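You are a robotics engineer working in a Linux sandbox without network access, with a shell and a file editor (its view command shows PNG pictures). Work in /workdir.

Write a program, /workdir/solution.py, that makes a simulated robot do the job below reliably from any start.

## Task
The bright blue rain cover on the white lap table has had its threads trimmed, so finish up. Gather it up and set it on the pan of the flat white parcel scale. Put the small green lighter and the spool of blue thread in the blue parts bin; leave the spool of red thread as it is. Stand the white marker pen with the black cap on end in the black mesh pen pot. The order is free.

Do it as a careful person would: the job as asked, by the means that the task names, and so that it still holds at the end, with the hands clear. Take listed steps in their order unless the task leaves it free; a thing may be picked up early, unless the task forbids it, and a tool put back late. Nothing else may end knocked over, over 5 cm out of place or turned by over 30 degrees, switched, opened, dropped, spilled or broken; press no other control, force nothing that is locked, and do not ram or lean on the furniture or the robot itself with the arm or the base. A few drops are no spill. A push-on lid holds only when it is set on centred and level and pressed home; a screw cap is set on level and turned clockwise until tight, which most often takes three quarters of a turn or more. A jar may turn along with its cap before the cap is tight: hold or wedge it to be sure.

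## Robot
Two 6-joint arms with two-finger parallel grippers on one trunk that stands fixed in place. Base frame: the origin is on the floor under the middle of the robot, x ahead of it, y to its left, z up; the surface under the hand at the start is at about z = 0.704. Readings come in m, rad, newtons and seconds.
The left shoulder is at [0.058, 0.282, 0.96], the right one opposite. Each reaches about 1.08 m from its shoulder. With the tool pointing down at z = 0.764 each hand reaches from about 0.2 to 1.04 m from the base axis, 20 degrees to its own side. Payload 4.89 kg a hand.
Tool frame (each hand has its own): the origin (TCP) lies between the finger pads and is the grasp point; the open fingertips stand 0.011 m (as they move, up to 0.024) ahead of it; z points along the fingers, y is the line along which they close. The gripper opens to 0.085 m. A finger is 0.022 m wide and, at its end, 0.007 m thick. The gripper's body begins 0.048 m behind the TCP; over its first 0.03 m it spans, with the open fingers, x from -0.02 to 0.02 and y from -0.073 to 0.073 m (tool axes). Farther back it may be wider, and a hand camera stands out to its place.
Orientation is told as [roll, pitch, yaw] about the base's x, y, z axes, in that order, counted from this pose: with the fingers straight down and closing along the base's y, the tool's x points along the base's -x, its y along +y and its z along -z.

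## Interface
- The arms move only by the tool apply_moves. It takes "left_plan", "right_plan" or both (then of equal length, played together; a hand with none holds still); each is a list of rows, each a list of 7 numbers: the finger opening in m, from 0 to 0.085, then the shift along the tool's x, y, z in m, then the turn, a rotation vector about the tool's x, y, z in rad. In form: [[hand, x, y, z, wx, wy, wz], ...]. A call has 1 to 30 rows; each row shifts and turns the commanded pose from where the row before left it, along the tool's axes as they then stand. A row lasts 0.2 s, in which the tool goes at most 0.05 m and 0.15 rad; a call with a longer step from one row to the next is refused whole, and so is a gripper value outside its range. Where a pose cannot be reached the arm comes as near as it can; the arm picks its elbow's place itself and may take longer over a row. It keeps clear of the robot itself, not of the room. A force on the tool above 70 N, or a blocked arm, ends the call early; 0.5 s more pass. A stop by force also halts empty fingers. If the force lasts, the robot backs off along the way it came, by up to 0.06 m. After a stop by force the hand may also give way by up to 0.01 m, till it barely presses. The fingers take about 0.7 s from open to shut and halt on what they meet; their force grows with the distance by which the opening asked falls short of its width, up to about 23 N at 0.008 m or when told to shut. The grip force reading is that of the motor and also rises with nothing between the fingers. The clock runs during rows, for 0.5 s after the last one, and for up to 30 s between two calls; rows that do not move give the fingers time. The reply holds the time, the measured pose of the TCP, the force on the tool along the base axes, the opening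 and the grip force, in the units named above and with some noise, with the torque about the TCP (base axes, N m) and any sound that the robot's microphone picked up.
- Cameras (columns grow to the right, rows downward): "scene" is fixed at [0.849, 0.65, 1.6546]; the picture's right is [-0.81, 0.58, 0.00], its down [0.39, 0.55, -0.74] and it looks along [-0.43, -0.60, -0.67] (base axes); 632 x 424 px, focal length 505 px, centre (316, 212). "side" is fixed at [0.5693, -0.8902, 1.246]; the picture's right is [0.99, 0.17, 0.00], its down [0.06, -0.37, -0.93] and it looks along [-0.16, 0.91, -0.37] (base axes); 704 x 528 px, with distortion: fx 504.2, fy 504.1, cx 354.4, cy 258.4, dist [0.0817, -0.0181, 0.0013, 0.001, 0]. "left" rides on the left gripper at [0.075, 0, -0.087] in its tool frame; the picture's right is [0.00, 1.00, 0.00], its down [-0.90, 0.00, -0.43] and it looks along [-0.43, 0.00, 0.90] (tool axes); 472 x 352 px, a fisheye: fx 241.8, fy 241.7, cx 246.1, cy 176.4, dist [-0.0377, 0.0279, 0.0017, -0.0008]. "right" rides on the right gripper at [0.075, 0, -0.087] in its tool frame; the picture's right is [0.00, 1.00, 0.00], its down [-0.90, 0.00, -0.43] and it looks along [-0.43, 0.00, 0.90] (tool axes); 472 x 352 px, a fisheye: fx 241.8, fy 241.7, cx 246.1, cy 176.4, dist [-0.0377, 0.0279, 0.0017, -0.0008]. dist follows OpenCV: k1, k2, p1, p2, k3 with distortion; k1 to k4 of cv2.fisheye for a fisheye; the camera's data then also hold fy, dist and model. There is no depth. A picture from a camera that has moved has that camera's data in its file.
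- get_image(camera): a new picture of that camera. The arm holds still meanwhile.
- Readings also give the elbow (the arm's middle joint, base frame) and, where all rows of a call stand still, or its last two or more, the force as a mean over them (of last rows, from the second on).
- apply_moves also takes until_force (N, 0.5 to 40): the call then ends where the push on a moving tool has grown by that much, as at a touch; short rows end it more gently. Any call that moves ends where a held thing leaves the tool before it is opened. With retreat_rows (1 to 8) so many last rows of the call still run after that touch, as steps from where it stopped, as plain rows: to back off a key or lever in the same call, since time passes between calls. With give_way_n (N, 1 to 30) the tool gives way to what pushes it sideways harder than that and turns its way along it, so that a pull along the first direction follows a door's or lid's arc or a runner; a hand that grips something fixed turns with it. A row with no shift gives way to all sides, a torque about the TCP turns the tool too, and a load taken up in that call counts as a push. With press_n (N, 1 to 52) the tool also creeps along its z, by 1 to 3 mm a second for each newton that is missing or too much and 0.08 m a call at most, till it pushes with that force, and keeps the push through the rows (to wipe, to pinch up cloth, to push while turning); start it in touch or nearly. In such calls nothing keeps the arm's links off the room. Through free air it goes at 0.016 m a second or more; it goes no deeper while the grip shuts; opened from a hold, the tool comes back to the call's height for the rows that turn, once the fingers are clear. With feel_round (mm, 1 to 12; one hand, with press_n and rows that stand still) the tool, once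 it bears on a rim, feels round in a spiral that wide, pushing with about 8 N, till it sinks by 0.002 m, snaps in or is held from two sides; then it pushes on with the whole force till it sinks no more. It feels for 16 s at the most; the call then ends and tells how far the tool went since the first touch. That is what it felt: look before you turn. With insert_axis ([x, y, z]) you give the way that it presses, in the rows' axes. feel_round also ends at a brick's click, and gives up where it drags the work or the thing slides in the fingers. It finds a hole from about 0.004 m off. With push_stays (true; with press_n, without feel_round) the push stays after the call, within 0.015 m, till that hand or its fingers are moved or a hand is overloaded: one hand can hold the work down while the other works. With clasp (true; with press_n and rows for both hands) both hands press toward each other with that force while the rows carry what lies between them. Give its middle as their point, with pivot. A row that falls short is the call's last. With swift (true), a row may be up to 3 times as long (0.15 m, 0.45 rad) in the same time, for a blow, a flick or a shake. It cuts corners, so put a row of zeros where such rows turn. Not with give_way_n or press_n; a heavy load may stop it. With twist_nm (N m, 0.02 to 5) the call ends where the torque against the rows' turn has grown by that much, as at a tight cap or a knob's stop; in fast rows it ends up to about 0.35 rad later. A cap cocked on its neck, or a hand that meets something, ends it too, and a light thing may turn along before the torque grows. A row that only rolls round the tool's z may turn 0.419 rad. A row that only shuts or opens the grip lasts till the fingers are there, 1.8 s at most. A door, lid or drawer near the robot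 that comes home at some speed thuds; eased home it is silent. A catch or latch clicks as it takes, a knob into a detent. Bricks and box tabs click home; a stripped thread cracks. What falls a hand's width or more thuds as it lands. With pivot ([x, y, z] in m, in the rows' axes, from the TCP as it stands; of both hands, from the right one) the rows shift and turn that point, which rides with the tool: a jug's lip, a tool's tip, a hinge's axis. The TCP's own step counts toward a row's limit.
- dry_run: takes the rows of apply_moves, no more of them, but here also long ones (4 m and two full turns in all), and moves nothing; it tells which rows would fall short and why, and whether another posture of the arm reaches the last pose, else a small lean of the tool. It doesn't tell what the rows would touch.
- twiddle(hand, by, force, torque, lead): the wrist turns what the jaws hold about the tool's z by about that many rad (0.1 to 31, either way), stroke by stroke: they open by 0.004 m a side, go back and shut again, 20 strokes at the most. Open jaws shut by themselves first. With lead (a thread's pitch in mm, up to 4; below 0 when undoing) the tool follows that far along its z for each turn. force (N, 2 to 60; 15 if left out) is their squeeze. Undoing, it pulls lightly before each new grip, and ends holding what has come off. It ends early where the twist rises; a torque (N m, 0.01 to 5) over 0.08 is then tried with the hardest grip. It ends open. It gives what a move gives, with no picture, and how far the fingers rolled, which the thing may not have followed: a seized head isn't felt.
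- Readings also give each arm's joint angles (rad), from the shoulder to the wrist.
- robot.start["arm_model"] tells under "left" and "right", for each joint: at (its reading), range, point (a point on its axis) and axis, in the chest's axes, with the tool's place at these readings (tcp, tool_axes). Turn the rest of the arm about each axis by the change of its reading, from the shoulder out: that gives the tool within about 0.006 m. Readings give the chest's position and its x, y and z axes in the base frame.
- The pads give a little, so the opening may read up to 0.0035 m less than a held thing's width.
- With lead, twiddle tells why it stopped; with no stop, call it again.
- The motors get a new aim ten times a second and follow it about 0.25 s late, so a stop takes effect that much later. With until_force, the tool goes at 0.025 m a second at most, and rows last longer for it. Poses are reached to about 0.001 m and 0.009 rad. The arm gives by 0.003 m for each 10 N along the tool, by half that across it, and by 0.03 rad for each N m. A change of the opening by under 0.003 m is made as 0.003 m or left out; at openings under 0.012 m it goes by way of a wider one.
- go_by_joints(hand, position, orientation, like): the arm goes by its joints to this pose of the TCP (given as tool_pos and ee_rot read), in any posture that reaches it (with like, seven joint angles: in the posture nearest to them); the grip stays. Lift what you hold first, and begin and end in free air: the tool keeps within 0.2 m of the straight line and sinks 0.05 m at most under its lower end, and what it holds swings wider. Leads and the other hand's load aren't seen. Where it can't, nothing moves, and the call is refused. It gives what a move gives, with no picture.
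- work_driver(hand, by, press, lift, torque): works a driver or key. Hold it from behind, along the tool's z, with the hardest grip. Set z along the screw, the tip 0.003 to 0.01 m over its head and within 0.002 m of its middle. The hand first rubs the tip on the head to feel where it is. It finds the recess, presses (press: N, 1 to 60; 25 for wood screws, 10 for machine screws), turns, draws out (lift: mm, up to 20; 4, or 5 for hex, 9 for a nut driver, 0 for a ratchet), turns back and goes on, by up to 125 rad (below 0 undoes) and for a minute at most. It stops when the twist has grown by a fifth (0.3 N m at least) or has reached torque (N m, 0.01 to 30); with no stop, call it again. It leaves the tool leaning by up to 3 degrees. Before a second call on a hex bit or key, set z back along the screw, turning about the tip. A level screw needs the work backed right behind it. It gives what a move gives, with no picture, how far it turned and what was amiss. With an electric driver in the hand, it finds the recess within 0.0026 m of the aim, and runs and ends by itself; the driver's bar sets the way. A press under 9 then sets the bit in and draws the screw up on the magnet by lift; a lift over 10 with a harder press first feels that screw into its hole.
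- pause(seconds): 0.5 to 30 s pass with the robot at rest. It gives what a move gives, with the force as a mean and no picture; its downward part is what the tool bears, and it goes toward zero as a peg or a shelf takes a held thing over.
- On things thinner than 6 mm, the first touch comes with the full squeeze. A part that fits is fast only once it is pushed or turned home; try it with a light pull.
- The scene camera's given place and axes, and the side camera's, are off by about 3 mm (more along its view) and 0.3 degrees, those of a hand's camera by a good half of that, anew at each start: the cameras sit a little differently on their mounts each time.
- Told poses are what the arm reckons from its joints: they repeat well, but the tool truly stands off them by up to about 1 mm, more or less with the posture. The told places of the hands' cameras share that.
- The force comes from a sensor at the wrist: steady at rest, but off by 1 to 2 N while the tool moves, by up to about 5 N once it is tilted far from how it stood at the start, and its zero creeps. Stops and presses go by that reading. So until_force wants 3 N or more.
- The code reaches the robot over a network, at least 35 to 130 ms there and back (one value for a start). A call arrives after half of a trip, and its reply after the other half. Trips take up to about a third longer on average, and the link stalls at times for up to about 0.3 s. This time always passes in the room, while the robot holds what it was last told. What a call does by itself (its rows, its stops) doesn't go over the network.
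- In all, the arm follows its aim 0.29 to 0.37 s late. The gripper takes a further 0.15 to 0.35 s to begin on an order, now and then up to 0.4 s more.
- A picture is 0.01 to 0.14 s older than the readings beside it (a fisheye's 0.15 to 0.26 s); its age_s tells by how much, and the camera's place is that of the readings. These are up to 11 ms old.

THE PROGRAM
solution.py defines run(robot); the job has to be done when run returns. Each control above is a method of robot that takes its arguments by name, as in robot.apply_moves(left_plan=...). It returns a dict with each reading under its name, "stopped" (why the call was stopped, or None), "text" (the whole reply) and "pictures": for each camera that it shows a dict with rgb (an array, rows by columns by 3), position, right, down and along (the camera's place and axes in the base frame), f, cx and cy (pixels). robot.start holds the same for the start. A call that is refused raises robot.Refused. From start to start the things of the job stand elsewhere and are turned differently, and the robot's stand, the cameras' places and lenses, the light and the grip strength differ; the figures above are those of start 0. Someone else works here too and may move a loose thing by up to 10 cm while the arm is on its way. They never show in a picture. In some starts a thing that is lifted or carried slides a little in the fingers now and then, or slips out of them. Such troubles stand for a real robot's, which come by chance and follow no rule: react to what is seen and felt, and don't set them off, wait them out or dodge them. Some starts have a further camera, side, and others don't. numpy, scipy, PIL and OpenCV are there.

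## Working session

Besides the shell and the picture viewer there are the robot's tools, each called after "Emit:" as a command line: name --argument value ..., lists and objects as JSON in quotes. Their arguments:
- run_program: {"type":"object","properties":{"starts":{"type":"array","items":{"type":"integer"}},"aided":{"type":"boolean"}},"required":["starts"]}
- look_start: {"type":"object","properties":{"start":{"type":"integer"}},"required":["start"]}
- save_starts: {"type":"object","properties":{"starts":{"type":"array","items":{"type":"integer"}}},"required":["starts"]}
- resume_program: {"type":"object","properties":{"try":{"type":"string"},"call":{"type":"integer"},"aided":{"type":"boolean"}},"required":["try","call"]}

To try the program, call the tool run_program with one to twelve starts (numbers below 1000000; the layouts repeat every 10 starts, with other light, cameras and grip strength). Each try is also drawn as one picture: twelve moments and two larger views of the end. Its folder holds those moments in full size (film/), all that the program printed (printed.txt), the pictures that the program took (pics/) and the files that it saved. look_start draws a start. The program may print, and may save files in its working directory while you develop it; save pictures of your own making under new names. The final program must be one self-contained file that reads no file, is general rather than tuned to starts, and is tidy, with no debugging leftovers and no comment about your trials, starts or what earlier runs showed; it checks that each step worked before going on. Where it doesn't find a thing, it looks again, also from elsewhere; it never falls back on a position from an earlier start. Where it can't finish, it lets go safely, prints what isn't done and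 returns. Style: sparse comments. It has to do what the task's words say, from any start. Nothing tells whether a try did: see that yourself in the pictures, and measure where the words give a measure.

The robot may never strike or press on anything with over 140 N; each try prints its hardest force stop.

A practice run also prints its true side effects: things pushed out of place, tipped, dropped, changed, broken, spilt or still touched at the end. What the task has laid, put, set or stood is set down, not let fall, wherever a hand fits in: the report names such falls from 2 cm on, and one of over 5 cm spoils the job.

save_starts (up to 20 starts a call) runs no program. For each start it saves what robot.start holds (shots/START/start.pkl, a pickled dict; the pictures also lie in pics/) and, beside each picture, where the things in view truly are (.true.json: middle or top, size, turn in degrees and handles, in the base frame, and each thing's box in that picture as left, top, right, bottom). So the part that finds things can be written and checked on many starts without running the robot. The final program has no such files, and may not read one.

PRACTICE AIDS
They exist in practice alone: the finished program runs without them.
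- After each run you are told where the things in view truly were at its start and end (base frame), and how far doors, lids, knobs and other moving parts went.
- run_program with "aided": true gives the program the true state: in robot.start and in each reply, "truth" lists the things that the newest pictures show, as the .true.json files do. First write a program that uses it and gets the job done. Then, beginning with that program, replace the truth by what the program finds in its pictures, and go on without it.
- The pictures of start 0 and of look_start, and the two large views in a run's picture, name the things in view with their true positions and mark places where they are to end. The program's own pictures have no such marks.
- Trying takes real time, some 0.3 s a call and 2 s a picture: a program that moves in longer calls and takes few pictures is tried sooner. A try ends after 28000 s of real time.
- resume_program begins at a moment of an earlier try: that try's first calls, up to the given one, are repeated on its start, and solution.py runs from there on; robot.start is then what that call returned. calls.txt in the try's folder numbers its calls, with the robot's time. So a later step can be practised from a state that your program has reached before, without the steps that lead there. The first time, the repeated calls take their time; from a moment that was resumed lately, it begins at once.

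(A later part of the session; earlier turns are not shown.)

```bash
cd /workdir; cat src/4_job.py; cat dev/hook.py
```

```text
# ---------------------------------------------------------------- the job

SURVEY = [(0.3, 0.14, 1.2, 0), (0.32, 0.36, 1.24, 0), (0.52, 0.33, 1.2, 0), (0.55, 0.13, 1.26, 0.1),
          (0.72, 0.25, 1.27, 0.25), (0.66, 0.48, 1.27, 0.15), (0.42, 0.55, 1.24, 0)]
BODIES = {
    "lighter": [(x, y, 0.006, 0.006) for x in np.linspace(-0.04, 0.04, 5) for y in (-0.006, 0.006)],
    "spool": [(0, 0, z, SPOOL_RADIUS) for z in (0.014, 0.029)],
    "lying spool": [(x, 0, SPOOL_RADIUS, SPOOL_RADIUS) for x in (-0.008, 0.008)],
    "marker": [(x, 0, PEN_RADIUS, PEN_RADIUS) for x in np.linspace(-1, 1, 9) * (PEN_HALF - PEN_RADIUS)],
}
HANGING_COVER = np.array([(0, 0, -0.07, 0.08), (0, 0, -0.13, 0.07)])
NOTHING = np.zeros((0, 4))
HOVER, READY = 0.09, 0.05


def options(*ranges):
    return np.array(list(product(*ranges)), float).T


class Job:
    def __init__(self, robot):
        self.robot = robot
        self.arms = [Arm(robot, name) for name in HANDS]
        self.room, self.views, self.guesses = None, [], {}
        self.taken_from, self.cover, self.in_bin = None, None, {}

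    # ------------------------------------------------------------ getting about

    def cost(self, arm, position, axes, opening, ignore=(), load=None, margin=0.02):
        """How awkward and how near to things poses are; from 100 on they are of no use."""
        slack = arm.posture(position, axes)[0]
        points, radii = arm.balls(position, axes, opening, load)
        near, tall = self.room.thing_gap(points, radii, ignore), self.room.clutter_gap(points, radii)
        low = (points[..., 2] - radii - self.room.floor)[..., radii > 0.015].min(-1)
        return (100 * (slack < 0.12) + 10 * ramp(slack, 0.3, 0.1) + ramp(slack, 0.8, 0.3)
                + 100 * (np.minimum(near, low) < 0.001) + 20 * ramp(np.minimum(near, low), margin, 0) ** 2
                + 30 * ramp(tall, 0.03 + margin, -0.02) ** 2)

    def descent_cost(self, arm, position, axes, opening, height, ignore=(), load=None):
        return np.max([self.cost(arm, position + z * UP, axes, opening, ignore, load)
                       for z in np.linspace(0, height, int(height / 0.02) + 2)], 0)

    def route(self, arm, start, goal):
        """The poses to go through: straight if that is clear, else over the top."""
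        routes = [[goal]]
        for z in np.arange(max(start[0][2], goal[0][2]), 1.32, 0.03):
            over = [(arm.within_reach(at_height(p, z), axes), axes) for p, axes in (start, goal)]
            routes.append([pose for pose, end in zip(over, (start, goal))
                           if np.linalg.norm(pose[0] - end[0]) > 0.005] + [goal])

        def price(route):
            total = 0.0
            for a, b in zip([start] + route, route):
                positions, axes = arm.between(a, b, np.linspace(0, 1, 21))
                length = np.linalg.norm(b[0] - a[0]) + 0.1 * Rotation.from_matrix(a[1].T @ b[1]).magnitude()
                tips = positions[:, None] + np.vstack([(0, 0, 0.03, 0), arm.load])[:, :3] @ np.swapaxes(axes, 1, 2)
                scraping = 100 * ramp(tips[..., 2].min(1) - self.room.floor, 0.04, 0.01)
                total += 0.1 + length * (1 + (self.cost(arm, positions, axes, arm.opening, margin=0.04) + scraping).mean())
            return total

        return sorted(routes, key=price)

    def travel(self, arm, position, axes):
        self.make_way_for(arm)
        routes = self.route(arm, arm.pose, (position, axes))
        for route in routes[:6]:
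            if arm.can_follow(route, arm.order):
                for pose in route:
                    arm.move(*pose)
                return
        raise Trouble(f"the {arm.name} hand finds no way")

    def parking(self, arm):
        side = SIDE[arm.name]
        return np.array([0.42, 0.55 * side, 1.24]), attitude(0.0)

    def make_way_for(self, arm):
        for other in self.arms:
            if other is not arm:
                self.park(other)

    def park(self, arm):
        if np.linalg.norm(arm.pose[0] - self.parking(arm)[0]) > 0.02:
            for pose in self.route(arm, arm.pose, self.parking(arm))[0]:
                arm.move(*pose)

    def nearest_arm(self, point):
        return min(self.arms, key=lambda arm: apart(point, arm.base)
                   - 0.1 * (np.linalg.norm(arm.pose[0] - self.parking(arm)[0]) > 0.02))

    # ------------------------------------------------------------ looking

    def move_both(self, goals):
        count = max(len(arm.eased_rows(goal)) for arm, goal in zip(self.arms, goals))
        rows = [arm.eased_rows(goal, at_least=count) for arm, goal in zip(self.arms, goals)]
        for i in range(0, count, 30):
            reply = self.robot.apply_moves(left_plan=rows[0][i:i + 30].tolist(), right_plan=rows[1][i:i + 30].tolist())
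            for arm in self.arms:
                arm.reply = reply
            if reply["stopped"]:
                raise Trouble(reply["stopped"])

    def survey(self):
        """Pictures of the whole bench from high up, and from them the likely places of all things."""
        for arm in self.arms:
            arm.order = OPEN
            if self.room:
                self.park(arm)
        self.move_both([(at_height(arm.pose[0], max(arm.pose[0][2], 1.15)), arm.pose[1]) for arm in self.arms])
        self.views = []
        for x, y, z, lean in SURVEY:
            self.move_both([(np.array([x, y * SIDE[arm.name], z]), attitude(0.0, lean)) for arm in self.arms])
            self.views += [arm.picture() for arm in self.arms]
        self.room = self.room or Room(self.views)
        for name in FINDERS:
            self.guesses[name] = find(name, self.views, AREA, self.room.floor, 0.12)
            if self.guesses[name] and name not in self.in_bin:
                self.note(name, self.guesses[name][0])

    def fixed_views(self):
        return [View(self.robot.get_image(camera=name)["pictures"][name])
                for name in self.robot.start["pictures"] if name not in HANDS]

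    def look(self, arm, target, distance, swing=0.0, lean=0.25):
        """A picture of a point from a free place, turned by about swing from the arm's own heading."""
        turned, leaning = options(np.radians(np.arange(-140, 141, 20)), lean + np.arange(0, 0.7, 0.1))
        axes = attitude(arm.facing(target) + turned, leaning)
        position = target - axes @ (distance * np.array([-0.24, 0, 0.97]) + CAMERA)
        cost = self.cost(arm, position, axes, arm.order, margin=0.04) + np.abs(turned - swing) + 4 * (leaning - lean)
        for i in np.argsort(cost)[:5]:
            try:
                self.travel(arm, position[i], axes[i])
                return arm.picture()
            except Trouble:
                if len(arm.load) and not self.holds(arm):
                    raise
        raise Trouble(f"the {arm.name} hand finds no place to look from")

    def note(self, name, thing):
        self.room.things[name] = thing
        if name == "bin":
            for content, (local, yaw, kind) in self.in_bin.items():
                self.room.things[content] = Thing(kind, thing.world(local), thing.yaw + yaw)

    def spot(self, name, views, near, slack=0.0):
        """Finds a thing again in new pictures, near a place."""
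        area = around(near, 0.3 if name in ("bin", "scale") else 0.19)
        found = find(name, views, area, self.room.floor, slack)
        if not found:
            return None
        scale = self.room.things.get("scale")
        if scale and name in BODIES and (np.abs(scale.local(found[0].foot)[:2]) < SCALE_HALF).all():
            found = find(name, views, area, self.room.floor + SCALE_HIGH, slack) or found
        self.note(name, found[0])
        return found[0]

    def locate(self, name, arm=None):
        """Looks closely at a thing where it was last seen, then from elsewhere, then everywhere."""
        for again in (False, True):
            if again:
                if any(len(a.load) or len(a.hanging) for a in self.arms):
                    break
                self.survey()
            known = [self.room.things[name]] if name in self.room.things else []
            places = known + [g for g in self.guesses.get(name, []) if all(apart(g.foot, k.foot) > 0.1 for k in known)]
            for place in places[:2]:
                views, looker = [], arm or self.nearest_arm(place.foot)
                distance = 0.4 if name in ("bin", "scale") else 0.3
                for more, swing in ((0, 0), (0.08, 1.0), (0.08, -1.0)):
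                    views.append(self.look(looker, place.foot + 0.03 * UP, distance + more, swing,
                                           0.0 if name in ("bin", "scale", "pot") else 0.25))
                    thing = self.spot(name, views[-1:], place.foot) or self.spot(name, views, place.foot, 0.1 * (len(views) > 2))
                    if thing:
                        self.refresh(views[-1], thing.foot, name)
                        return thing
        raise Trouble(f"the {name} was not found")

    def refresh(self, view, place, but):
        """Brings the neighbours of a place up to date, as any of them may have been moved."""
        for name, thing in list(self.room.things.items()):
            if name != but and name not in self.in_bin and thing.kind in ("bin", "pot", "spool", "lighter", "marker"):
                corners = thing.world([(x, y, 0.05) for x in (-0.08, 0.08) for y in (-0.08, 0.08)])
                if apart(thing.foot, place) < 0.3 and np.isfinite(view.read("light", corners)).all():
                    self.spot(name, [view], thing.foot, -0.1)

    # ------------------------------------------------------------ taking and leaving

    def holds(self, arm):
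        if len(arm.hanging):
            view = arm.picture()
            beyond = arm.pose[0] + grid([(0, 0.04), (-0.04, 0.04)], 0.05, 0.005).reshape(-1, 3) @ arm.pose[1].T
            return arm.opening > 0.0006 and np.nan_to_num(view.read("vivid", beyond)).mean() > 0.15
        return len(arm.load) > 0 and arm.opening > 0.008

    def pick(self, name, plan):
        """Takes a thing from the bench by the grasp that plan(thing) gives, after a last look from close by."""
        thing = self.locate(name)
        for _ in range(4):
            arm, position, axes = plan(thing)
            arm.order = READY
            self.travel(arm, position + HOVER * UP, axes)
            seen = self.spot(name, [arm.picture()], thing.foot, 0.05)
            if seen and seen.kind == thing.kind and apart(seen.foot, thing.foot) < 0.015:
                period = {"marker": 2 * np.pi, "spool": 1e-6}.get(thing.kind, np.pi)
                turned = turn(UP * ((seen.yaw - thing.yaw + period / 2) % period - period / 2))
                if turned[0, 0] > np.cos(0.2):
                    position, axes = seen.foot + turned @ (position - thing.foot), turned @ axes
                    break
            thing = seen or self.locate(name)
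        else:
            raise Trouble(f"the {name} does not stay where it was seen")
        arm.move(position + 0.05 * UP, axes)
        touched = arm.feel(position - 0.012 * UP, axes)
        if touched:
            if arm.pose[0][2] > position[2] + 0.009:
                raise Trouble(f"the fingers came down on something at the {name}")
            seen.foot[2] += arm.pose[0][2] - position[2]
            position = at_height(position, arm.pose[0][2])
        clear = 0.009 if seen.kind == "spool" else 0.0015
        arm.move(position + (tcp_height(axes, 0.022) - tcp_height(axes, READY) + clear) * UP, axes)
        if not 0.008 < arm.fingers(0.0) < 0.034:
            arm.fingers(READY)
            raise Trouble(f"the fingers missed the {name}")
        body = np.array(BODIES[seen.kind])
        middle_of_grip = (seen.world(body[:, :3]) - arm.pose[0]) @ arm.pose[1]
        arm.load = np.column_stack([middle_of_grip - [0, middle_of_grip[:, 1].mean(), 0], body[:, 3]])
        self.taken_from = arm.pose
        del self.room.things[name]
        arm.move(arm.pose[0] + HOVER * UP)
        if not self.holds(arm):
            raise Trouble(f"the {name} slipped out")
        return arm, seen.kind

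    def let_go(self, arm, opening):
        arm.fingers(opening)
        arm.load = arm.hanging = NOTHING

    def recover(self):
        """Sets down what is still held where it was taken, and brings the hands up."""
        for arm in self.arms:
            if self.holds(arm):
                position, axes = self.taken_from
                arm.move(arm.within_reach(at_height(arm.pose[0], max(arm.pose[0][2], self.room.floor + 0.24)), arm.pose[1]))
                self.travel(arm, arm.within_reach(position + (0.2 if len(arm.hanging) else HOVER) * UP, axes), axes)
                arm.feel(position + (0.02 if len(arm.hanging) else -0.01) * UP, axes)
                self.let_go(arm, READY)
            arm.load = arm.hanging = NOTHING
            if arm.pose[0][2] < 1.1:
                arm.move(arm.within_reach(arm.pose[0] + 0.12 * UP, arm.pose[1]))
            arm.order = READY

    def first_workable(self, choices, opening, poses):
        """Of (cost, arm, ...) the cheapest whose poses the robot agrees to."""
        for cost, arm, *rest in sorted(choices, key=lambda choice: choice[0])[:25]:
            if cost < 100:
                self.make_way_for(arm)
                way = poses(*rest)
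                if arm.can_follow(self.route(arm, arm.pose, way[0])[0] + way[1:], opening):
                    return arm, *rest
        raise Trouble("there is no room for the hand")

    # ------------------------------------------------------------ lighter and spool

    def plan_grasp(self, name, thing):
        if thing.kind == "spool":
            turned, along, pitch, roll = options(np.radians(np.arange(0, 360, 15)), [0], [-0.3, -0.15, 0, 0.15, 0.3], [-0.15, 0, 0.15])
            skew = 0
        else:
            shifts = (-0.02, 0, 0.02) if thing.kind == "lighter" else (0,)
            flip, skew, along, pitch, roll = options((0, np.pi), (-0.3, 0, 0.3), shifts, [-0.4, -0.2, 0, 0.2, 0.4], [-0.15, 0, 0.15])
            turned = flip + skew
        yaw = thing.yaw + turned
        axes = attitude(yaw, np.hypot(pitch, roll), yaw + np.arctan2(roll, pitch))
        position = thing.foot + np.outer(along, heading(thing.yaw)) + np.outer(tcp_height(axes, READY), UP)
        position -= 0.015 * axes[..., 2] * [1, 1, 0]
        liking = 5 * np.abs(pitch) + 20 * np.abs(roll) + 15 * np.abs(skew) + 50 * np.abs(along)
        choices = []
        for arm in self.arms:
            if arm.posture(self.bin_approach(arm), attitude(arm.facing(self.room.things["bin"].foot), 0.3))[0] > 0.12:
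                cost = self.descent_cost(arm, position, axes, READY, HOVER, [name]) + liking
                cost += 0.3 * np.abs(wrap(yaw - arm.facing(position))) + 3 * apart(self.room.things["bin"].foot, arm.base)
                choices += [(cost[i], arm, position[i], axes[i]) for i in range(len(cost))]
        return self.first_workable(choices, READY, lambda p, a: [(p + HOVER * UP, a), (p, a)])
< truncated lines 284-320 >
...   arm.feel(position - 0.02 * UP, axes)
            if arm.pose[0][2] < position[2] + 0.025:
                break
            arm.move(above, axes)
            self.locate("bin", arm)
        else:
            raise Trouble("the hand does not get into the bin")
        centre = arm.pose[0] + arm.pose[1] @ arm.load[:, :3].mean(0)
        self.in_bin[name] = seen.local(at_height(centre, seen.foot[2] + BIN_FLOOR)), bearing(axes[:, 0]) - seen.yaw, kind
        self.note("bin", seen)
        self.let_go(arm, arm.opening + 0.016)
        arm.move(above, axes)

    def is_in_bin(self, name):
        box = self.room.things.get("bin") or self.locate("bin")
        arm = self.nearest_arm(box.foot)
        for swing in (0, 1.2, -1.2):
            view = self.look(arm, box.foot + 0.03 * UP, 0.38, swing, -0.1)
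            box = self.spot("bin", [view], box.foot) or self.locate("bin")
            if lies_in_bin(name, view, box):
                self.in_bin.setdefault(name, (np.array([0.0, 0.0, BIN_FLOOR]), 0.0, name))
                return True
        self.in_bin.pop(name, None)
        return False

    # ------------------------------------------------------------ marker

    def pot_places(self, arm, load):
        """Poses that stand a held marker on the pot's bottom, and their costs."""
        pot = self.room.things["pot"]
        low, high = sorted((load[0, :3], load[-1, :3]), key=np.linalg.norm, reverse=True)
        along = (high - low) / np.linalg.norm(high - low)
        yaw, askew = options(np.radians(np.arange(0, 360, 15)), (0, 0.15))
        pitch = np.arctan2(-along[0], -along[2])
        axes = attitude(yaw, pitch - np.sign(pitch) * askew)
        standing = axes @ along
        position = pot.foot + (POT_FLOOR + PEN_RADIUS) * UP - axes @ low - 0.05 * standing * [1, 1, 0]
        cost = np.max([self.cost(arm, position + z * UP, axes, 0.035, ["marker", "pot"], NOTHING) for z in (0, 0.06, 0.13)], 0)
        return position, axes, cost + 10 * askew + 0.5 * np.abs(wrap(yaw - arm.facing(position)))

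    def plan_marker(self, pen):
        """A slanting grasp near one end, so that a quarter turn stands the marker up."""
        choices, body = [], np.array(BODIES["marker"])
        for arm, end, slant, skew in product(self.arms, (0, np.pi), (-0.95, -0.8, -0.65, -0.5, -0.35, 0.2, 0.35), (0, -0.3, 0.3)):
            upper = heading(pen.yaw + end)
            axes = attitude(pen.yaw + end + np.pi * (slant > 0) + skew, slant)
            back = tip(0.02) * np.sin(abs(slant)) - 0.011 * np.cos(slant) ** 2 * (abs(slant) > 0.4)
            position = pen.foot + 0.045 * upper - back * axes[:, 2] * [1, 1, 0] / np.sin(abs(slant)) + tcp_height(axes, READY) * UP
            cost = self.descent_cost(arm, position, axes, READY, HOVER, ["marker"])
            if cost < 100:
                load = np.column_stack([(pen.world(body[:, :3]) - position - 0.003 * UP) @ axes, body[:, 3]])
                positions, places, costs = self.pot_places(arm, load)
                cost += 6 * (end > 0) + 4 * abs(slant + 0.7) + 25 * abs(skew) + 2 * apart(pen.foot, arm.base)
                choices += [(cost + costs[i], arm, position, axes, positions[i], places[i]) for i in np.argsort(costs)[:3]]
        return self.first_workable(choices, READY, lambda p, a, q, b: [
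            (p + HOVER * UP, a), (p, a), (p + 0.22 * UP, a), (q + 0.13 * UP, b), (q, b)])[:3]

    def stand_marker(self):
        self.locate("pot")
        arm, _ = self.pick("marker", self.plan_marker)
        for _ in range(5):
            pot = self.room.things["pot"]
            positions, attitudes, costs = self.pot_places(arm, arm.load)
            choices = [(cost, arm, p, a) for cost, p, a in zip(costs, positions, attitudes)]
            _, position, axes = self.first_workable(choices, arm.order, lambda p, a: [(p + 0.13 * UP, a), (p, a)])
            self.travel(arm, position + 0.13 * UP, axes)
            seen = self.spot("pot", [arm.picture()], pot.foot, 0.05) or self.locate("pot", arm)
            if not self.holds(arm):
                raise Trouble("the marker slipped out")
            if apart(seen.foot, pot.foot) > 0.01:
                continue
            arm.feel(position - 0.015 * UP, axes, 3.0)
            if arm.pose[0][2] < position[2] + 0.04:
                break
            arm.move(position + 0.13 * UP, axes)
        else:
            raise Trouble("the marker does not get into the pot")
        self.let_go(arm, arm.opening + 0.02)
        arm.move(arm.pose[0] - 0.04 * axes[:, 2] + 0.02 * UP)
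        arm.move(arm.pose[0] + 0.06 * UP)
        self.room.things["marker"] = Thing("standing marker", seen.foot)

    def marker_stands(self):
        pot = self.room.things.get("pot") or self.locate("pot")
        arm, views = self.nearest_arm(pot.foot), []
        for swing in (-0.7, 0.7, 0):
            views.append(self.look(arm, pot.foot + 0.05 * UP, 0.3, swing, 0.15))
            if len(views) > 1:
                pot = self.spot("pot", views, pot.foot, 0.1) or self.locate("pot")
                if any(stands_in_pot(pair, pot) for pair in combinations(views, 2)):
                    self.room.things["marker"] = Thing("standing marker", pot.foot)
                    return True
        return False

    # ------------------------------------------------------------ cover

    def find_cover(self, views):
        """The cover's patch: on the lap table at first, later at any height near its last place."""
        if self.cover is None:
            patches = cover_patches(views, AREA, self.room.shelf + 0.012)
            top = self.room.tall[np.abs(self.room.tall[:, 2] - self.room.shelf) < 0.03]
            patches = [p for p in patches if (np.linalg.norm(top - p.mean(0), axis=1) < 0.2).sum() > 100]
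        else:
            heights = np.arange(self.room.floor + 0.02, self.room.shelf + 0.04, 0.02) if len(views) > 1 else [self.cover[2]]
            patches = [p for z in heights for p in cover_patches(views, around(self.cover, 0.4), z)
                       if apart(p.mean(0), self.cover) < 0.3]
        if not patches:
            return None
        patch = max(patches, key=len)
        self.cover = patch.mean(0)
        return patch

    def plan_pinch(self, patch):
        centre, pan = patch.mean(0), self.room.things["scale"].foot
        width = np.linalg.eigh(np.cov(patch[:, :2].T))[1][:, 0]
        choices = []
        for arm in self.arms:
            turned, lean = options(np.radians(np.arange(-90, 91, 15)), np.arange(0, 0.81, 0.1))
            facing = arm.facing(centre)
            axes = attitude(facing + turned, lean, facing)
            position = centre - 0.012 * UP + np.outer(tcp_height(axes, OPEN), UP) - 0.02 * axes[..., 2] * [1, 1, 0]
            cost = np.max([self.cost(arm, position + z * UP - z * np.tan(lean)[:, None] * heading(facing), axes, OPEN, ["cover", "scale"])
                           for z in (0.0, 0.06)], 0)
            cost += 6 * lean + 150 * np.abs(axes[:, 2, 1]) ** 2 + np.abs(np.sin(facing + turned - bearing(width))) + apart(pan, arm.base)
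            choices += [(cost[i], arm, position[i], axes[i]) for i in range(len(cost))]
        return self.first_workable(choices, OPEN, lambda p, a: [(p - 0.1 * a[:, 2], a), (p, a)])

    def pinch_cover(self):
        """Pinches the cover in its middle, so that it hangs together in a bunch."""
        patch = self.find_cover(self.views) if self.cover is None else None
        for again in range(4):
            if patch is None:
                self.survey()
                patch = self.find_cover(self.views)
                if patch is None:
                    raise Trouble("the cover was not found")
            arm, position, axes = self.plan_pinch(patch)
            arm.order = OPEN
            self.travel(arm, position - 0.15 * axes[:, 2], axes)
            was, patch = patch.mean(0), self.find_cover([arm.picture()])
            if patch is not None and apart(patch.mean(0), was) < 0.025:
                break
        else:
            raise Trouble("the cover does not stay where it was seen")
        arm.move(position - 0.05 * axes[:, 2], axes)
        arm.feel(at_height(position, max(position[2] - 0.07, self.room.floor)), axes)
        arm.move(arm.pose[0] + (tcp_height(axes, 0.0) - tcp_height(axes, OPEN) - 0.004) * UP)
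        arm.fingers(0.0)
        self.taken_from, arm.hanging = arm.pose, HANGING_COVER
        self.room.things.pop("cover", None)
        arm.move(arm.within_reach(arm.pose[0] + 0.23 * UP, axes))
        if not self.holds(arm):
            raise Trouble("the fingers missed the cover")
        return arm

    def pan(self):
        return self.room.things["scale"].world([PAN_SHIFT, 0, SCALE_HIGH])

    def weigh_cover(self):
        if "cover" not in self.room.things:
            self.locate("scale")
        arm = self.pinch_cover()
        other = self.arms[arm is self.arms[0]]
        try:
            for _ in range(3):
                pan = self.pan()
                yaw = np.radians(np.arange(0, 360, 15))
                axes, position = attitude(yaw), np.tile(pan + 0.05 * UP, (len(yaw), 1))
                hanging, arm.hanging = arm.hanging, NOTHING
                cost = self.descent_cost(arm, position, axes, READY, 0.2, ["scale"]) + np.abs(wrap(yaw - arm.facing(pan)))
                arm.hanging = hanging
                axes = axes[cost.argmin()]
                self.travel(arm, pan + 0.25 * UP, axes)
                self.spot("scale", [other.picture()] + self.fixed_views(), pan)
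                if apart(self.pan(), pan) < 0.015:
                    break
            if not self.holds(arm):
                raise Trouble("the cover slipped out")
            arm.play(arm.eased_rows((pan + 0.05 * UP, axes), 0.02))
        finally:
            self.cover = at_height(arm.pose[0], self.room.floor + 0.04)
        self.let_go(arm, 0.045)
        arm.move(pan + 0.2 * UP)
        self.room.things["cover"] = Thing("heap", at_height(pan, self.room.floor))

    def cover_on_pan(self):
        if self.cover is None or "scale" not in self.room.things:
            return False
        arm = self.nearest_arm(self.pan())
        views = [self.look(arm, self.pan(), 0.38, swing, 0.0) for swing in (-0.8, 0.8)]
        patches = cover_patches(views, around(self.pan(), 0.25), self.pan()[2] + 0.025)
        if not patches:
            return False
        patch = max(patches, key=len)
        over = (np.abs(self.room.things["scale"].local(patch)[:, :2]) < SCALE_HALF).all(1).mean()
        return apart(patch.mean(0), self.pan()) < 0.03 and over > 0.85

    # ------------------------------------------------------------ all of it

    def attempt(self, step):
        try:
            return step()
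        except (Trouble, self.robot.Refused) as trouble:
            print(f"Retreating: {trouble}")
        try:
            self.recover()
        except (Trouble, self.robot.Refused) as trouble:
            print(f"Could not retreat: {trouble}")
        return False

    def work(self):
        steps = {
            "lighter in the bin": (partial(self.put_in_bin, "lighter"), partial(self.is_in_bin, "lighter")),
            "blue spool in the bin": (partial(self.put_in_bin, "spool"), partial(self.is_in_bin, "spool")),
            "marker in the pen pot": (self.stand_marker, self.marker_stands),
            "rain cover on the scale": (self.weigh_cover, self.cover_on_pan),
        }
        left = list(steps)
        self.survey()
        for _ in range(4):
            for name in list(left):
                do, check = steps[name]
                self.attempt(do)
                if self.attempt(check):
                    left.remove(name)
        for arm in self.arms:
            self.attempt(partial(self.park, arm))
        return left


def run(robot):
    left = Job(robot).work()
    print("Not done: " + ", ".join(left) if left else "All done.")


# ---- dev hook
import pickle as _pk, time as _tm
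_run0 = run
def run(robot):
    LOG = {'pics': [], 'start': robot.start, 'truth': {}}
    st = {'last': robot.start, 'n': 0, 'ctx': ''}
    def brief(o, names=('marker pen', 'thread lighter', 'thread spool', 'pen pot', 'parts bin', 'bright blue rain cover')):
        for t in o.get('truth') or []:
            k = t['name'] + ('R' if t['name'] == 'thread spool' and t['centre'][1] < -0.2 else '')
            LOG['truth'][k] = t
    class R:
        start = robot.start; Refused = robot.Refused
        def __getattr__(s, n):
            def f(**k):
                o = getattr(robot, n)(**k); st['n'] += 1; brief(o)
                if n == 'get_image':
                    c = k['camera']; L = st['last']
                    LOG['pics'].append(dict(n=st['n'], cam=c, pic=o['pictures'][c], truth=o.get('truth'), ctx=st['ctx'], read={a: b for a, b in L.items() if a.startswith(('left_', 'right_'))}))
                elif n == 'dry_run':
                    if 'fall short' in o['text']: print(f"   [{st['n']}] dry:", o['text'][:170])
                else:
                    st['last'] = o
                    if o['stopped']:
                        h = 'left' if 'left_plan' in k else 'right'
                        print(f"   [{st['n']}] t={o['time']} stop:", o['stopped'][:75], o[h + '_tool_pos'], o[h + '_wrist_force'], o[h + '_grip_width'])
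                return o
            return f
    def wrapm(cls, name, show):
        f0 = getattr(cls, name)
        def f(self, *a, **k):
            old = st['ctx']; st['ctx'] = old + '/' + name + ''.join(':' + x for x in a if isinstance(x, str))
            try:
                r = f0(self, *a, **k)
                if show: print(f"[{st['n']}] t={st['last']['time']} {st['ctx']}", show(self, a, r))
                return r
            finally: st['ctx'] = old
        setattr(cls, name, f)
    th = lambda t: None if t is None else f"{t.kind} {t.foot.round(3).tolist()} {np.degrees(wrap(t.yaw)):.0f}d s={t.score:.2f}"
    wrapm(Job, 'survey', lambda s, a, r: f"floor {s.room.floor:.4f} shelf {s.room.shelf:.4f}\n" + '\n'.join(f'      {n}: {th(t)}' for n, t in s.room.things.items()))
    wrapm(Job, 'spot', lambda s, a, r: th(r))
    def fw(s, a, r):
        c = [x[0] for x in a[0] if x[2] is r[1]]
        return f"{r[0].name} p={r[1].round(3).tolist()} z={r[2][:,2].round(2).tolist()} x={r[2][:,0].round(2).tolist()} cost={min(c):.1f}"
    wrapm(Job, 'first_workable', fw)
    for n in ('put_in_bin', 'stand_marker', 'weigh_cover', 'locate', 'refresh', 'recover', 'pinch_cover'): wrapm(Job, n, None)
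    wrapm(Job, 'pick', lambda s, a, r: f"w={r[0].opening}")
    wrapm(Job, 'find_cover', lambda s, a, r: None if r is None else f"{r.mean(0).round(3).tolist()} n={len(r)}")
    for n in ('is_in_bin', 'marker_stands', 'cover_on_pan'): wrapm(Job, n, lambda s, a, r: r)
    wrapm(Job, 'let_go', lambda s, a, r: a[0].pose[0].tolist())
    if 'HOOK' in globals(): HOOK(wrapm, st, LOG)
    try: _run0(R())
    finally: _pk.dump(LOG, open('log.pkl', 'wb'))
```

```bash
cd /workdir; sed -n 280,325p src/4_job.py; ls runs runs/006_start30; cut -c1-220 runs/006_start30/printed.txt | head -120
```

```text
                cost = self.descent_cost(arm, position, axes, READY, HOVER, [name]) + liking
                cost += 0.3 * np.abs(wrap(yaw - arm.facing(position))) + 3 * apart(self.room.things["bin"].foot, arm.base)
                choices += [(cost[i], arm, position[i], axes[i]) for i in range(len(cost))]
        return self.first_workable(choices, READY, lambda p, a: [(p + HOVER * UP, a), (p, a)])

    def bin_approach(self, arm):
        box = self.room.things["bin"]
        return box.foot + 0.16 * UP - 0.03 * heading(arm.facing(box.foot))

    def plan_bin_place(self, arm, upright):
        """Where and how the load goes on the bin's floor with most room for the hand."""
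        box = self.room.things["bin"]
        x, y, turned, lean = options(np.arange(-0.06, 0.061, 0.02), np.arange(-0.02, 0.021, 0.01),
                                     np.radians(np.arange(0, 360, 15)), (0, 0.15, 0.3))
        axes = attitude(box.yaw + turned, lean, arm.facing(box.foot))
        load = arm.load[:, :3] @ np.swapaxes(axes, 1, 2)
        height = np.maximum((arm.load[:, 3] - load[..., 2]).max(1), tcp_height(axes, arm.opening))
        position = box.world(np.column_stack([x, y, BIN_FLOOR + height])) - load.mean(1) * [1, 1, 0]
        cost = self.descent_cost(arm, position, axes, arm.opening + 0.016, BIN_HIGH + 0.03)
        cost += 8 * np.arccos(np.clip((axes @ upright)[:, 2], -1, 1)) + 0.3 * np.abs(wrap(box.yaw + turned - arm.facing(position)))
        cost += 30 * np.abs(np.abs(x) - 0.04) + 20 * np.abs(y)
        choices = [(cost[i], arm, position[i], axes[i]) for i in np.argsort(cost)[:25]]
        return self.first_workable(choices, arm.order, lambda p, a: [(p + (BIN_HIGH + 0.03) * UP, a), (p, a)])[1:]

    def put_in_bin(self, name):
        self.locate("bin")
        arm, kind = self.pick(name, partial(self.plan_grasp, name))
        upright = self.taken_from[1][2]
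        for _ in range(4):
            box = self.room.things["bin"]
            position, axes = self.plan_bin_place(arm, upright)
            self.travel(arm, position + (BIN_HIGH + 0.03) * UP, axes)
            seen = self.spot("bin", [arm.picture()], box.foot) or self.locate("bin", arm)
            if not self.holds(arm):
                raise Trouble(f"the {name} slipped out")
            if apart(seen.foot, box.foot) > 0.012 or abs(wrap(seen.yaw - box.yaw)) > 0.08:
                continue
            position = (position + seen.world(box.local(position))) / 2
            above = position + (BIN_HIGH + 0.03) * UP
            arm.move(position + 0.1 * UP, axes)
            arm.feel(position - 0.02 * UP, axes)
            if arm.pose[0][2] < position[2] + 0.025:
                break
            arm.move(above, axes)
            self.locate("bin", arm)
        else:
runs:
002_start7
003_start6
004_start3
005_start20
005_start21
005_start22
005_start23
005_start24
005_start25
005_start26
005_start27
005_start28
005_start29
006_start30

runs/006_start30:
calls.txt
film
film.png
log.pkl
pics
printed.txt
solution.py
[22] t=18.6 /survey floor 0.7006 shelf 0.9532
      scale: scale [0.37, -0.028, 0.701] 0d s=0.84
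      bin: bin [0.32, 0.352, 0.701] 71d s=0.86
      pot: pot [0.364, -0.308, 0.701] 0d s=0.69
      lighter: lighter [0.419, 0.157, 0.701] 52d s=0.93
      spool: spool [0.29, 0.087, 0.701] -6d s=0.68
      red spool: spool [0.4, -0.467, 0.701] 6d s=0.81
      marker: marker [0.444, -0.175, 0.701] -147d s=0.81
[25] t=41.1 /put_in_bin:lighter/locate:bin/spot:bin bin [0.325, 0.344, 0.701] 71d s=0.99
[25] t=41.1 /put_in_bin:lighter/locate:bin/refresh:bin/spot:spool spool [0.291, 0.087, 0.701] -40d s=0.71
[28] t=44.1 /put_in_bin:lighter/pick:lighter/locate:lighter/spot:lighter lighter [0.42, 0.157, 0.701] 51d s=0.87
[30] t=48.3 /put_in_bin:lighter/pick:lighter/first_workable right p=[0.407, 0.141, 0.721] z=[0.0, 0.0, -1.0] x=[-0.63, -0.78, 0.0] cost=3.4
[33] t=54.3 /put_in_bin:lighter/pick:lighter/spot:lighter lighter [0.42, 0.158, 0.701] 52d s=0.97
   [35] t=59.0 stop: stopped in row 14 (right hand): the force on the tool changed by as much as [0.4083, 0.142, 0.7212] [1.1, -0.4, 1.3] 0.0505
[38] t=63.3 /put_in_bin:lighter/pick:lighter w=0.0241
   [39] dry: right hand would fall short: row 14, 15 (row 14: the arm would meet the other arm; short by 0.031 m and 0.0 rad; no clear posture reaches the last pose from here; it does
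[40] t=63.3 /put_in_bin:lighter/first_workable right p=[0.367, 0.371, 0.733] z=[0.0, 0.0, -1.0] x=[0.94, -0.33, 0.0] cost=5.1
[44] t=70.8 /put_in_bin:lighter/spot:bin bin [0.259, 0.311, 0.701] -14d s=0.87
[45] t=70.8 /put_in_bin:lighter/first_workable right p=[0.3, 0.332, 0.733] z=[0.0, 0.0, -1.0] x=[-0.02, 1.0, 0.0] cost=8.7
[49] t=83.2 /put_in_bin:lighter/spot:bin bin [0.34, 0.394, 0.701] 70d s=0.84
   [50] dry: right hand would fall short: row 8, 9, 10 (row 8: the arm would meet the other arm; short by 0.012 m and 0.0 rad; no clear posture reaches the last pose from here; it doe
   [51] dry: right hand would fall short: row 2, 3, 4, 5, 6, 7, 8, 9, 10 (row 2: the arm would meet the other arm; short by 0.005 m and 0.297 rad; another posture of the arm reaches t
   [52] dry: right hand would fall short: row 10 (row 10: the arm would meet the other arm; short by 0.01 m and 0.0 rad; no clear posture reaches the last pose from here; it does with
[53] t=83.2 /put_in_bin:lighter/first_workable right p=[0.382, 0.421, 0.733] z=[0.0, 0.0, -1.0] x=[0.94, -0.34, 0.0] cost=5.8
[57] t=95.9 /put_in_bin:lighter/spot:bin bin [0.316, 0.343, 0.701] 74d s=0.96
[58] t=95.9 /put_in_bin:lighter/first_workable right p=[0.333, 0.389, 0.748] z=[0.14, 0.26, -0.96] x=[0.86, 0.45, 0.25] cost=4.9
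[61] t=100.0 /put_in_bin:lighter/spot:bin bin [0.327, 0.345, 0.701] 71d s=0.80
   [63] t=107.2 stop: stopped in row 25 (right hand): the force on the tool changed by as much as [0.3382, 0.3893, 0.7429] [1.3, 0.9, 0.0] 0.0241
[64] t=108.7 /put_in_bin:lighter/let_go [0.3382, 0.3893, 0.7433]
[70] t=122.7 /is_in_bin:lighter/spot:bin bin [0.323, 0.345, 0.701] 70d s=0.98
[70] t=122.7 /is_in_bin:lighter True
[73] t=124.3 /put_in_bin:spool/locate:bin/spot:bin bin [0.323, 0.344, 0.701] 71d s=0.99
[73] t=124.3 /put_in_bin:spool/locate:bin/refresh:bin/spot:spool spool [0.29, 0.087, 0.701] -39d s=0.72
[76] t=129.2 /put_in_bin:spool/pick:spool/locate:spool/spot:spool spool [0.291, 0.087, 0.701] -23d s=0.73
[78] t=133.9 /put_in_bin:spool/pick:spool/first_workable right p=[0.292, 0.091, 0.728] z=[-0.11, -0.31, -0.94] x=[0.14, -0.95, 0.29] cost=8.7
[81] t=139.8 /put_in_bin:spool/pick:spool/spot:spool spool [0.29, 0.085, 0.701] 35d s=0.51
   [83] t=144.6 stop: stopped in row 14 (right hand): the force on the tool changed by as much as [0.2912, 0.0903, 0.7274] [-1.2, -1.9, 0.6] 0.0502
[86] t=148.7 /put_in_bin:spool/pick:spool w=0.0277
[87] t=148.7 /put_in_bin:spool/first_workable right p=[0.323, 0.343, 0.745] z=[0.0, 0.0, -1.0] x=[0.19, -0.98, 0.0] cost=9.9
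[91] t=153.9 /put_in_bin:spool/spot:bin bin [0.319, 0.326, 0.701] -110d s=0.94
[92] t=153.9 /put_in_bin:spool/first_workable right p=[0.337, 0.378, 0.744] z=[0.14, 0.26, -0.96] x=[0.89, 0.4, 0.24] cost=6.9
[95] t=159.8 /put_in_bin:spool/spot:bin bin [0.296, 0.388, 0.701] 160d s=0.79
[96] t=159.8 /put_in_bin:spool/first_workable right p=[0.338, 0.389, 0.745] z=[0.13, 0.27, -0.96] x=[-0.44, 0.88, 0.19] cost=7.5
[100] t=172.6 /put_in_bin:spool/spot:bin bin [0.32, 0.337, 0.701] -109d s=0.84
[101] t=172.6 /put_in_bin:spool/first_workable right p=[0.331, 0.371, 0.744] z=[0.14, 0.26, -0.96] x=[0.88, 0.41, 0.24] cost=6.6
[105] t=185.5 /put_in_bin:spool/spot:bin bin [0.328, 0.345, 0.701] 72d s=0.84
Retreating: the hand does not get into the bin
   [110] t=198.7 stop: stopped in row 21 (right hand): the force on the tool changed by as much as [0.2917, 0.0897, 0.7375] [-0.4, -1.8, 0.9] 0.0277
[111] t=200.4 /recover/let_go [0.2917, 0.0896, 0.7375]
[116] t=210.2 /is_in_bin:spool/spot:bin bin [0.323, 0.345, 0.701] 71d s=0.97
[119] t=213.7 /is_in_bin:spool/spot:bin bin [0.324, 0.344, 0.701] 71d s=0.97
[122] t=219.5 /is_in_bin:spool/spot:bin bin [0.323, 0.345, 0.701] 70d s=0.97
[122] t=219.5 /is_in_bin:spool False
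[126] t=226.3 /stand_marker/locate:pot/spot:pot pot [0.362, -0.31, 0.701] 0d s=0.80
[129] t=228.2 /stand_marker/pick:marker/locate:marker/spot:marker marker [0.479, -0.15, 0.701] 35d s=0.73
[131] t=233.1 /stand_marker/pick:marker/first_workable left p=[0.44, -0.178, 0.724] z=[0.39, 0.28, -0.88] x=[0.72, 0.5, 0.48] cost=9.2
[134] t=239.6 /stand_marker/pick:marker/spot:marker marker [0.444, -0.177, 0.701] -146d s=0.87
[135] t=239.6 /stand_marker/pick:marker/first_workable left p=[0.4, -0.207, 0.723] z=[0.28, 0.19, -0.94] x=[0.78, 0.53, 0.34] cost=11.7
[138] t=242.1 /stand_marker/pick:marker/spot:marker marker [0.443, -0.177, 0.701] -146d s=0.85
   [140] t=246.9 stop: stopped in row 14 (left hand): the force on the tool changed by as much as  [0.3997, -0.2074, 0.7232] [-0.5, -1.6, 2.5] 0.0505
[143] t=251.2 /stand_marker/pick:marker w=0.0201
[144] t=251.2 /stand_marker/first_workable left p=[0.362, -0.291, 0.828] z=[-0.0, -0.94, -0.34] x=[0.0, 0.34, -0.94] cost=0.8
[148] t=258.3 /stand_marker/spot:pot None
[151] t=262.2 /stand_marker/locate:pot/spot:pot None
[151] t=262.2 /stand_marker/locate:pot/spot:pot None
[154] t=265.6 /stand_marker/locate:pot/spot:pot None
[154] t=265.6 /stand_marker/locate:pot/spot:pot None
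[157] t=271.2 /stand_marker/locate:pot/spot:pot None
[157] t=271.2 /stand_marker/locate:pot/spot:pot None
Retreating: the pot was not found
   [161] t=280.2 stop: stopped in row 21 (left hand): the force on the tool changed by as much as  [0.3994, -0.2066, 0.7281] [0.0, -1.6, 2.3] 0.0201
[162] t=281.7 /recover/let_go [0.3994, -0.2066, 0.7281]
[170] t=296.8 /marker_stands/spot:pot pot [0.362, -0.31, 0.701] 0d s=0.79
[173] t=299.5 /marker_stands/spot:pot pot [0.362, -0.31, 0.701] 0d s=0.79
[173] t=299.5 /marker_stands False
[176] t=302.7 /weigh_cover/locate:scale/spot:scale scale [0.37, -0.028, 0.701] 0d s=0.86
[176] t=302.7 /weigh_cover/pinch_cover/find_cover [0.898, 0.042, 0.965] n=1723
[177] t=302.7 /weigh_cover/pinch_cover/first_workable right p=[0.893, 0.039, 0.976] z=[0.28, 0.1, -0.96] x=[-0.38, -0.9, -0.21] cost=20.8
[182] t=309.9 /weigh_cover/pinch_cover/find_cover [0.9, 0.038, 0.965] n=1737
   [184] t=314.8 stop: stopped in row 14 (right hand): the force on the tool changed by as much as [0.8846, 0.0367, 0.973] [2.0, 0.0, 1.2] 0.0851
[195] t=329.9 /weigh_cover/spot:scale scale [0.372, -0.035, 0.701] -0d s=0.71
[198] t=336.1 /weigh_cover/let_go [0.3882, -0.0287, 0.7686]
[205] t=344.1 /cover_on_pan True
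[209] t=351.3 /put_in_bin:spool/locate:bin/spot:bin bin [0.324, 0.344, 0.701] 71d s=0.99
[212] t=355.3 /put_in_bin:spool/pick:spool/locate:spool/spot:spool spool [0.293, 0.087, 0.701] -7d s=0.76
[214] t=360.1 /put_in_bin:spool/pick:spool/first_workable right p=[0.295, 0.091, 0.728] z=[-0.18, -0.27, -0.94] x=[-0.1, -0.95, 0.29] cost=7.3
[217] t=366.0 /put_in_bin:spool/pick:spool/spot:spool None
[221] t=376.5 /put_in_bin:spool/pick:spool/locate:spool/spot:spool spool [0.293, 0.087, 0.701] -7d s=0.75
[223] t=381.3 /put_in_bin:spool/pick:spool/first_workable right p=[0.296, 0.091, 0.728] z=[-0.18, -0.27, -0.94] x=[-0.1, -0.95, 0.29] cost=7.2
[226] t=387.2 /put_in_bin:spool/pick:spool/spot:spool None
[230] t=397.8 /put_in_bin:spool/pick:spool/locate:spool/spot:spool spool [0.293, 0.087, 0.701] -5d s=0.77
[232] t=402.6 /put_in_bin:spool/pick:spool/first_workable right p=[0.296, 0.091, 0.728] z=[-0.17, -0.28, -0.94] x=[-0.07, -0.95, 0.29] cost=7.3
[235] t=408.4 /put_in_bin:spool/pick:spool/spot:spool None
[239] t=419.1 /put_in_bin:spool/pick:spool/locate:spool/spot:spool spool [0.293, 0.087, 0.701] -5d s=0.77
[241] t=423.9 /put_in_bin:spool/pick:spool/first_workable right p=[0.295, 0.091, 0.728] z=[-0.17, -0.28, -0.94] x=[-0.06, -0.95, 0.29] cost=7.4
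[244] t=429.8 /put_in_bin:spool/pick:spool/spot:spool None
[248] t=440.4 /put_in_bin:spool/pick:spool/locate:spool/spot:spool spool [0.293, 0.087, 0.701] -6d s=0.76
Retreating: the spool does not stay where it was seen
[252] t=445.9 /is_in_bin:spool/spot:bin bin [0.323, 0.346, 0.701] 71d s=0.98
[255] t=449.4 /is_in_bin:spool/spot:bin bin [0.324, 0.344, 0.701] 71d s=0.97
[258] t=455.2 /is_in_bin:spool/spot:bin bin [0.323, 0.345, 0.701] 70d s=0.97
[258] t=455.2 /is_in_bin:spool False
[262] t=461.9 /stand_marker/locate:pot/spot:pot pot [0.362, -0.31, 0.701] 0d s=0.81
[265] t=463.9 /stand_marker/pick:marker/locate:marker/spot:marker marker [0.446, -0.173, 0.701] -145d s=0.76
[267] t=468.5 /stand_marker/pick:marker/first_workable left p=[0.403, -0.204, 0.723] z=[0.28, 0.2, -0.94] x=[0.77, 0.54, 0.34] cost=11.9
[270] t=475.0 /stand_marker/pick:marker/spot:marker marker [0.444, -0.177, 0.701] -145d s=0.85
   [272] t=479.9 stop: stopped in row 14 (left hand): the force on the tool changed by as much as  [0.4007, -0.2073, 0.7231] [-0.6, -1.0, 2.6] 0.0505
[275] t=484.1 /stand_marker/pick:marker w=0.0201
[276] t=484.1 /stand_marker/first_workable left p=[0.362, -0.301, 0.83] z=[-0.0, -0.87, -0.48] x=[0.0, 0.48, -0.87] cost=2.2
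[280] t=491.1 /stand_marker/spot:pot None
[283] t=494.8 /stand_marker/locate:pot/spot:pot None
[283] t=494.8 /stand_marker/locate:pot/spot:pot None
[286] t=498.2 /stand_marker/locate:pot/spot:pot None
[286] t=498.2 /stand_marker/locate:pot/spot:pot None
[289] t=503.8 /stand_marker/locate:pot/spot:pot None
[289] t=503.8 /stand_marker/locate:pot/spot:pot None
Retreating: the pot was not found
   [293] t=512.8 stop: stopped in row 22 (left hand): the force on the tool changed by as much as  [0.4023, -0.2069, 0.7279] [-0.5, -1.2, 1.8] 0.0201
[294] t=514.5 /recover/let_go [0.4023, -0.2069, 0.7279]
[302] t=529.8 /marker_stands/spot:pot pot [0.36, -0.31, 0.701] 0d s=0.79
```

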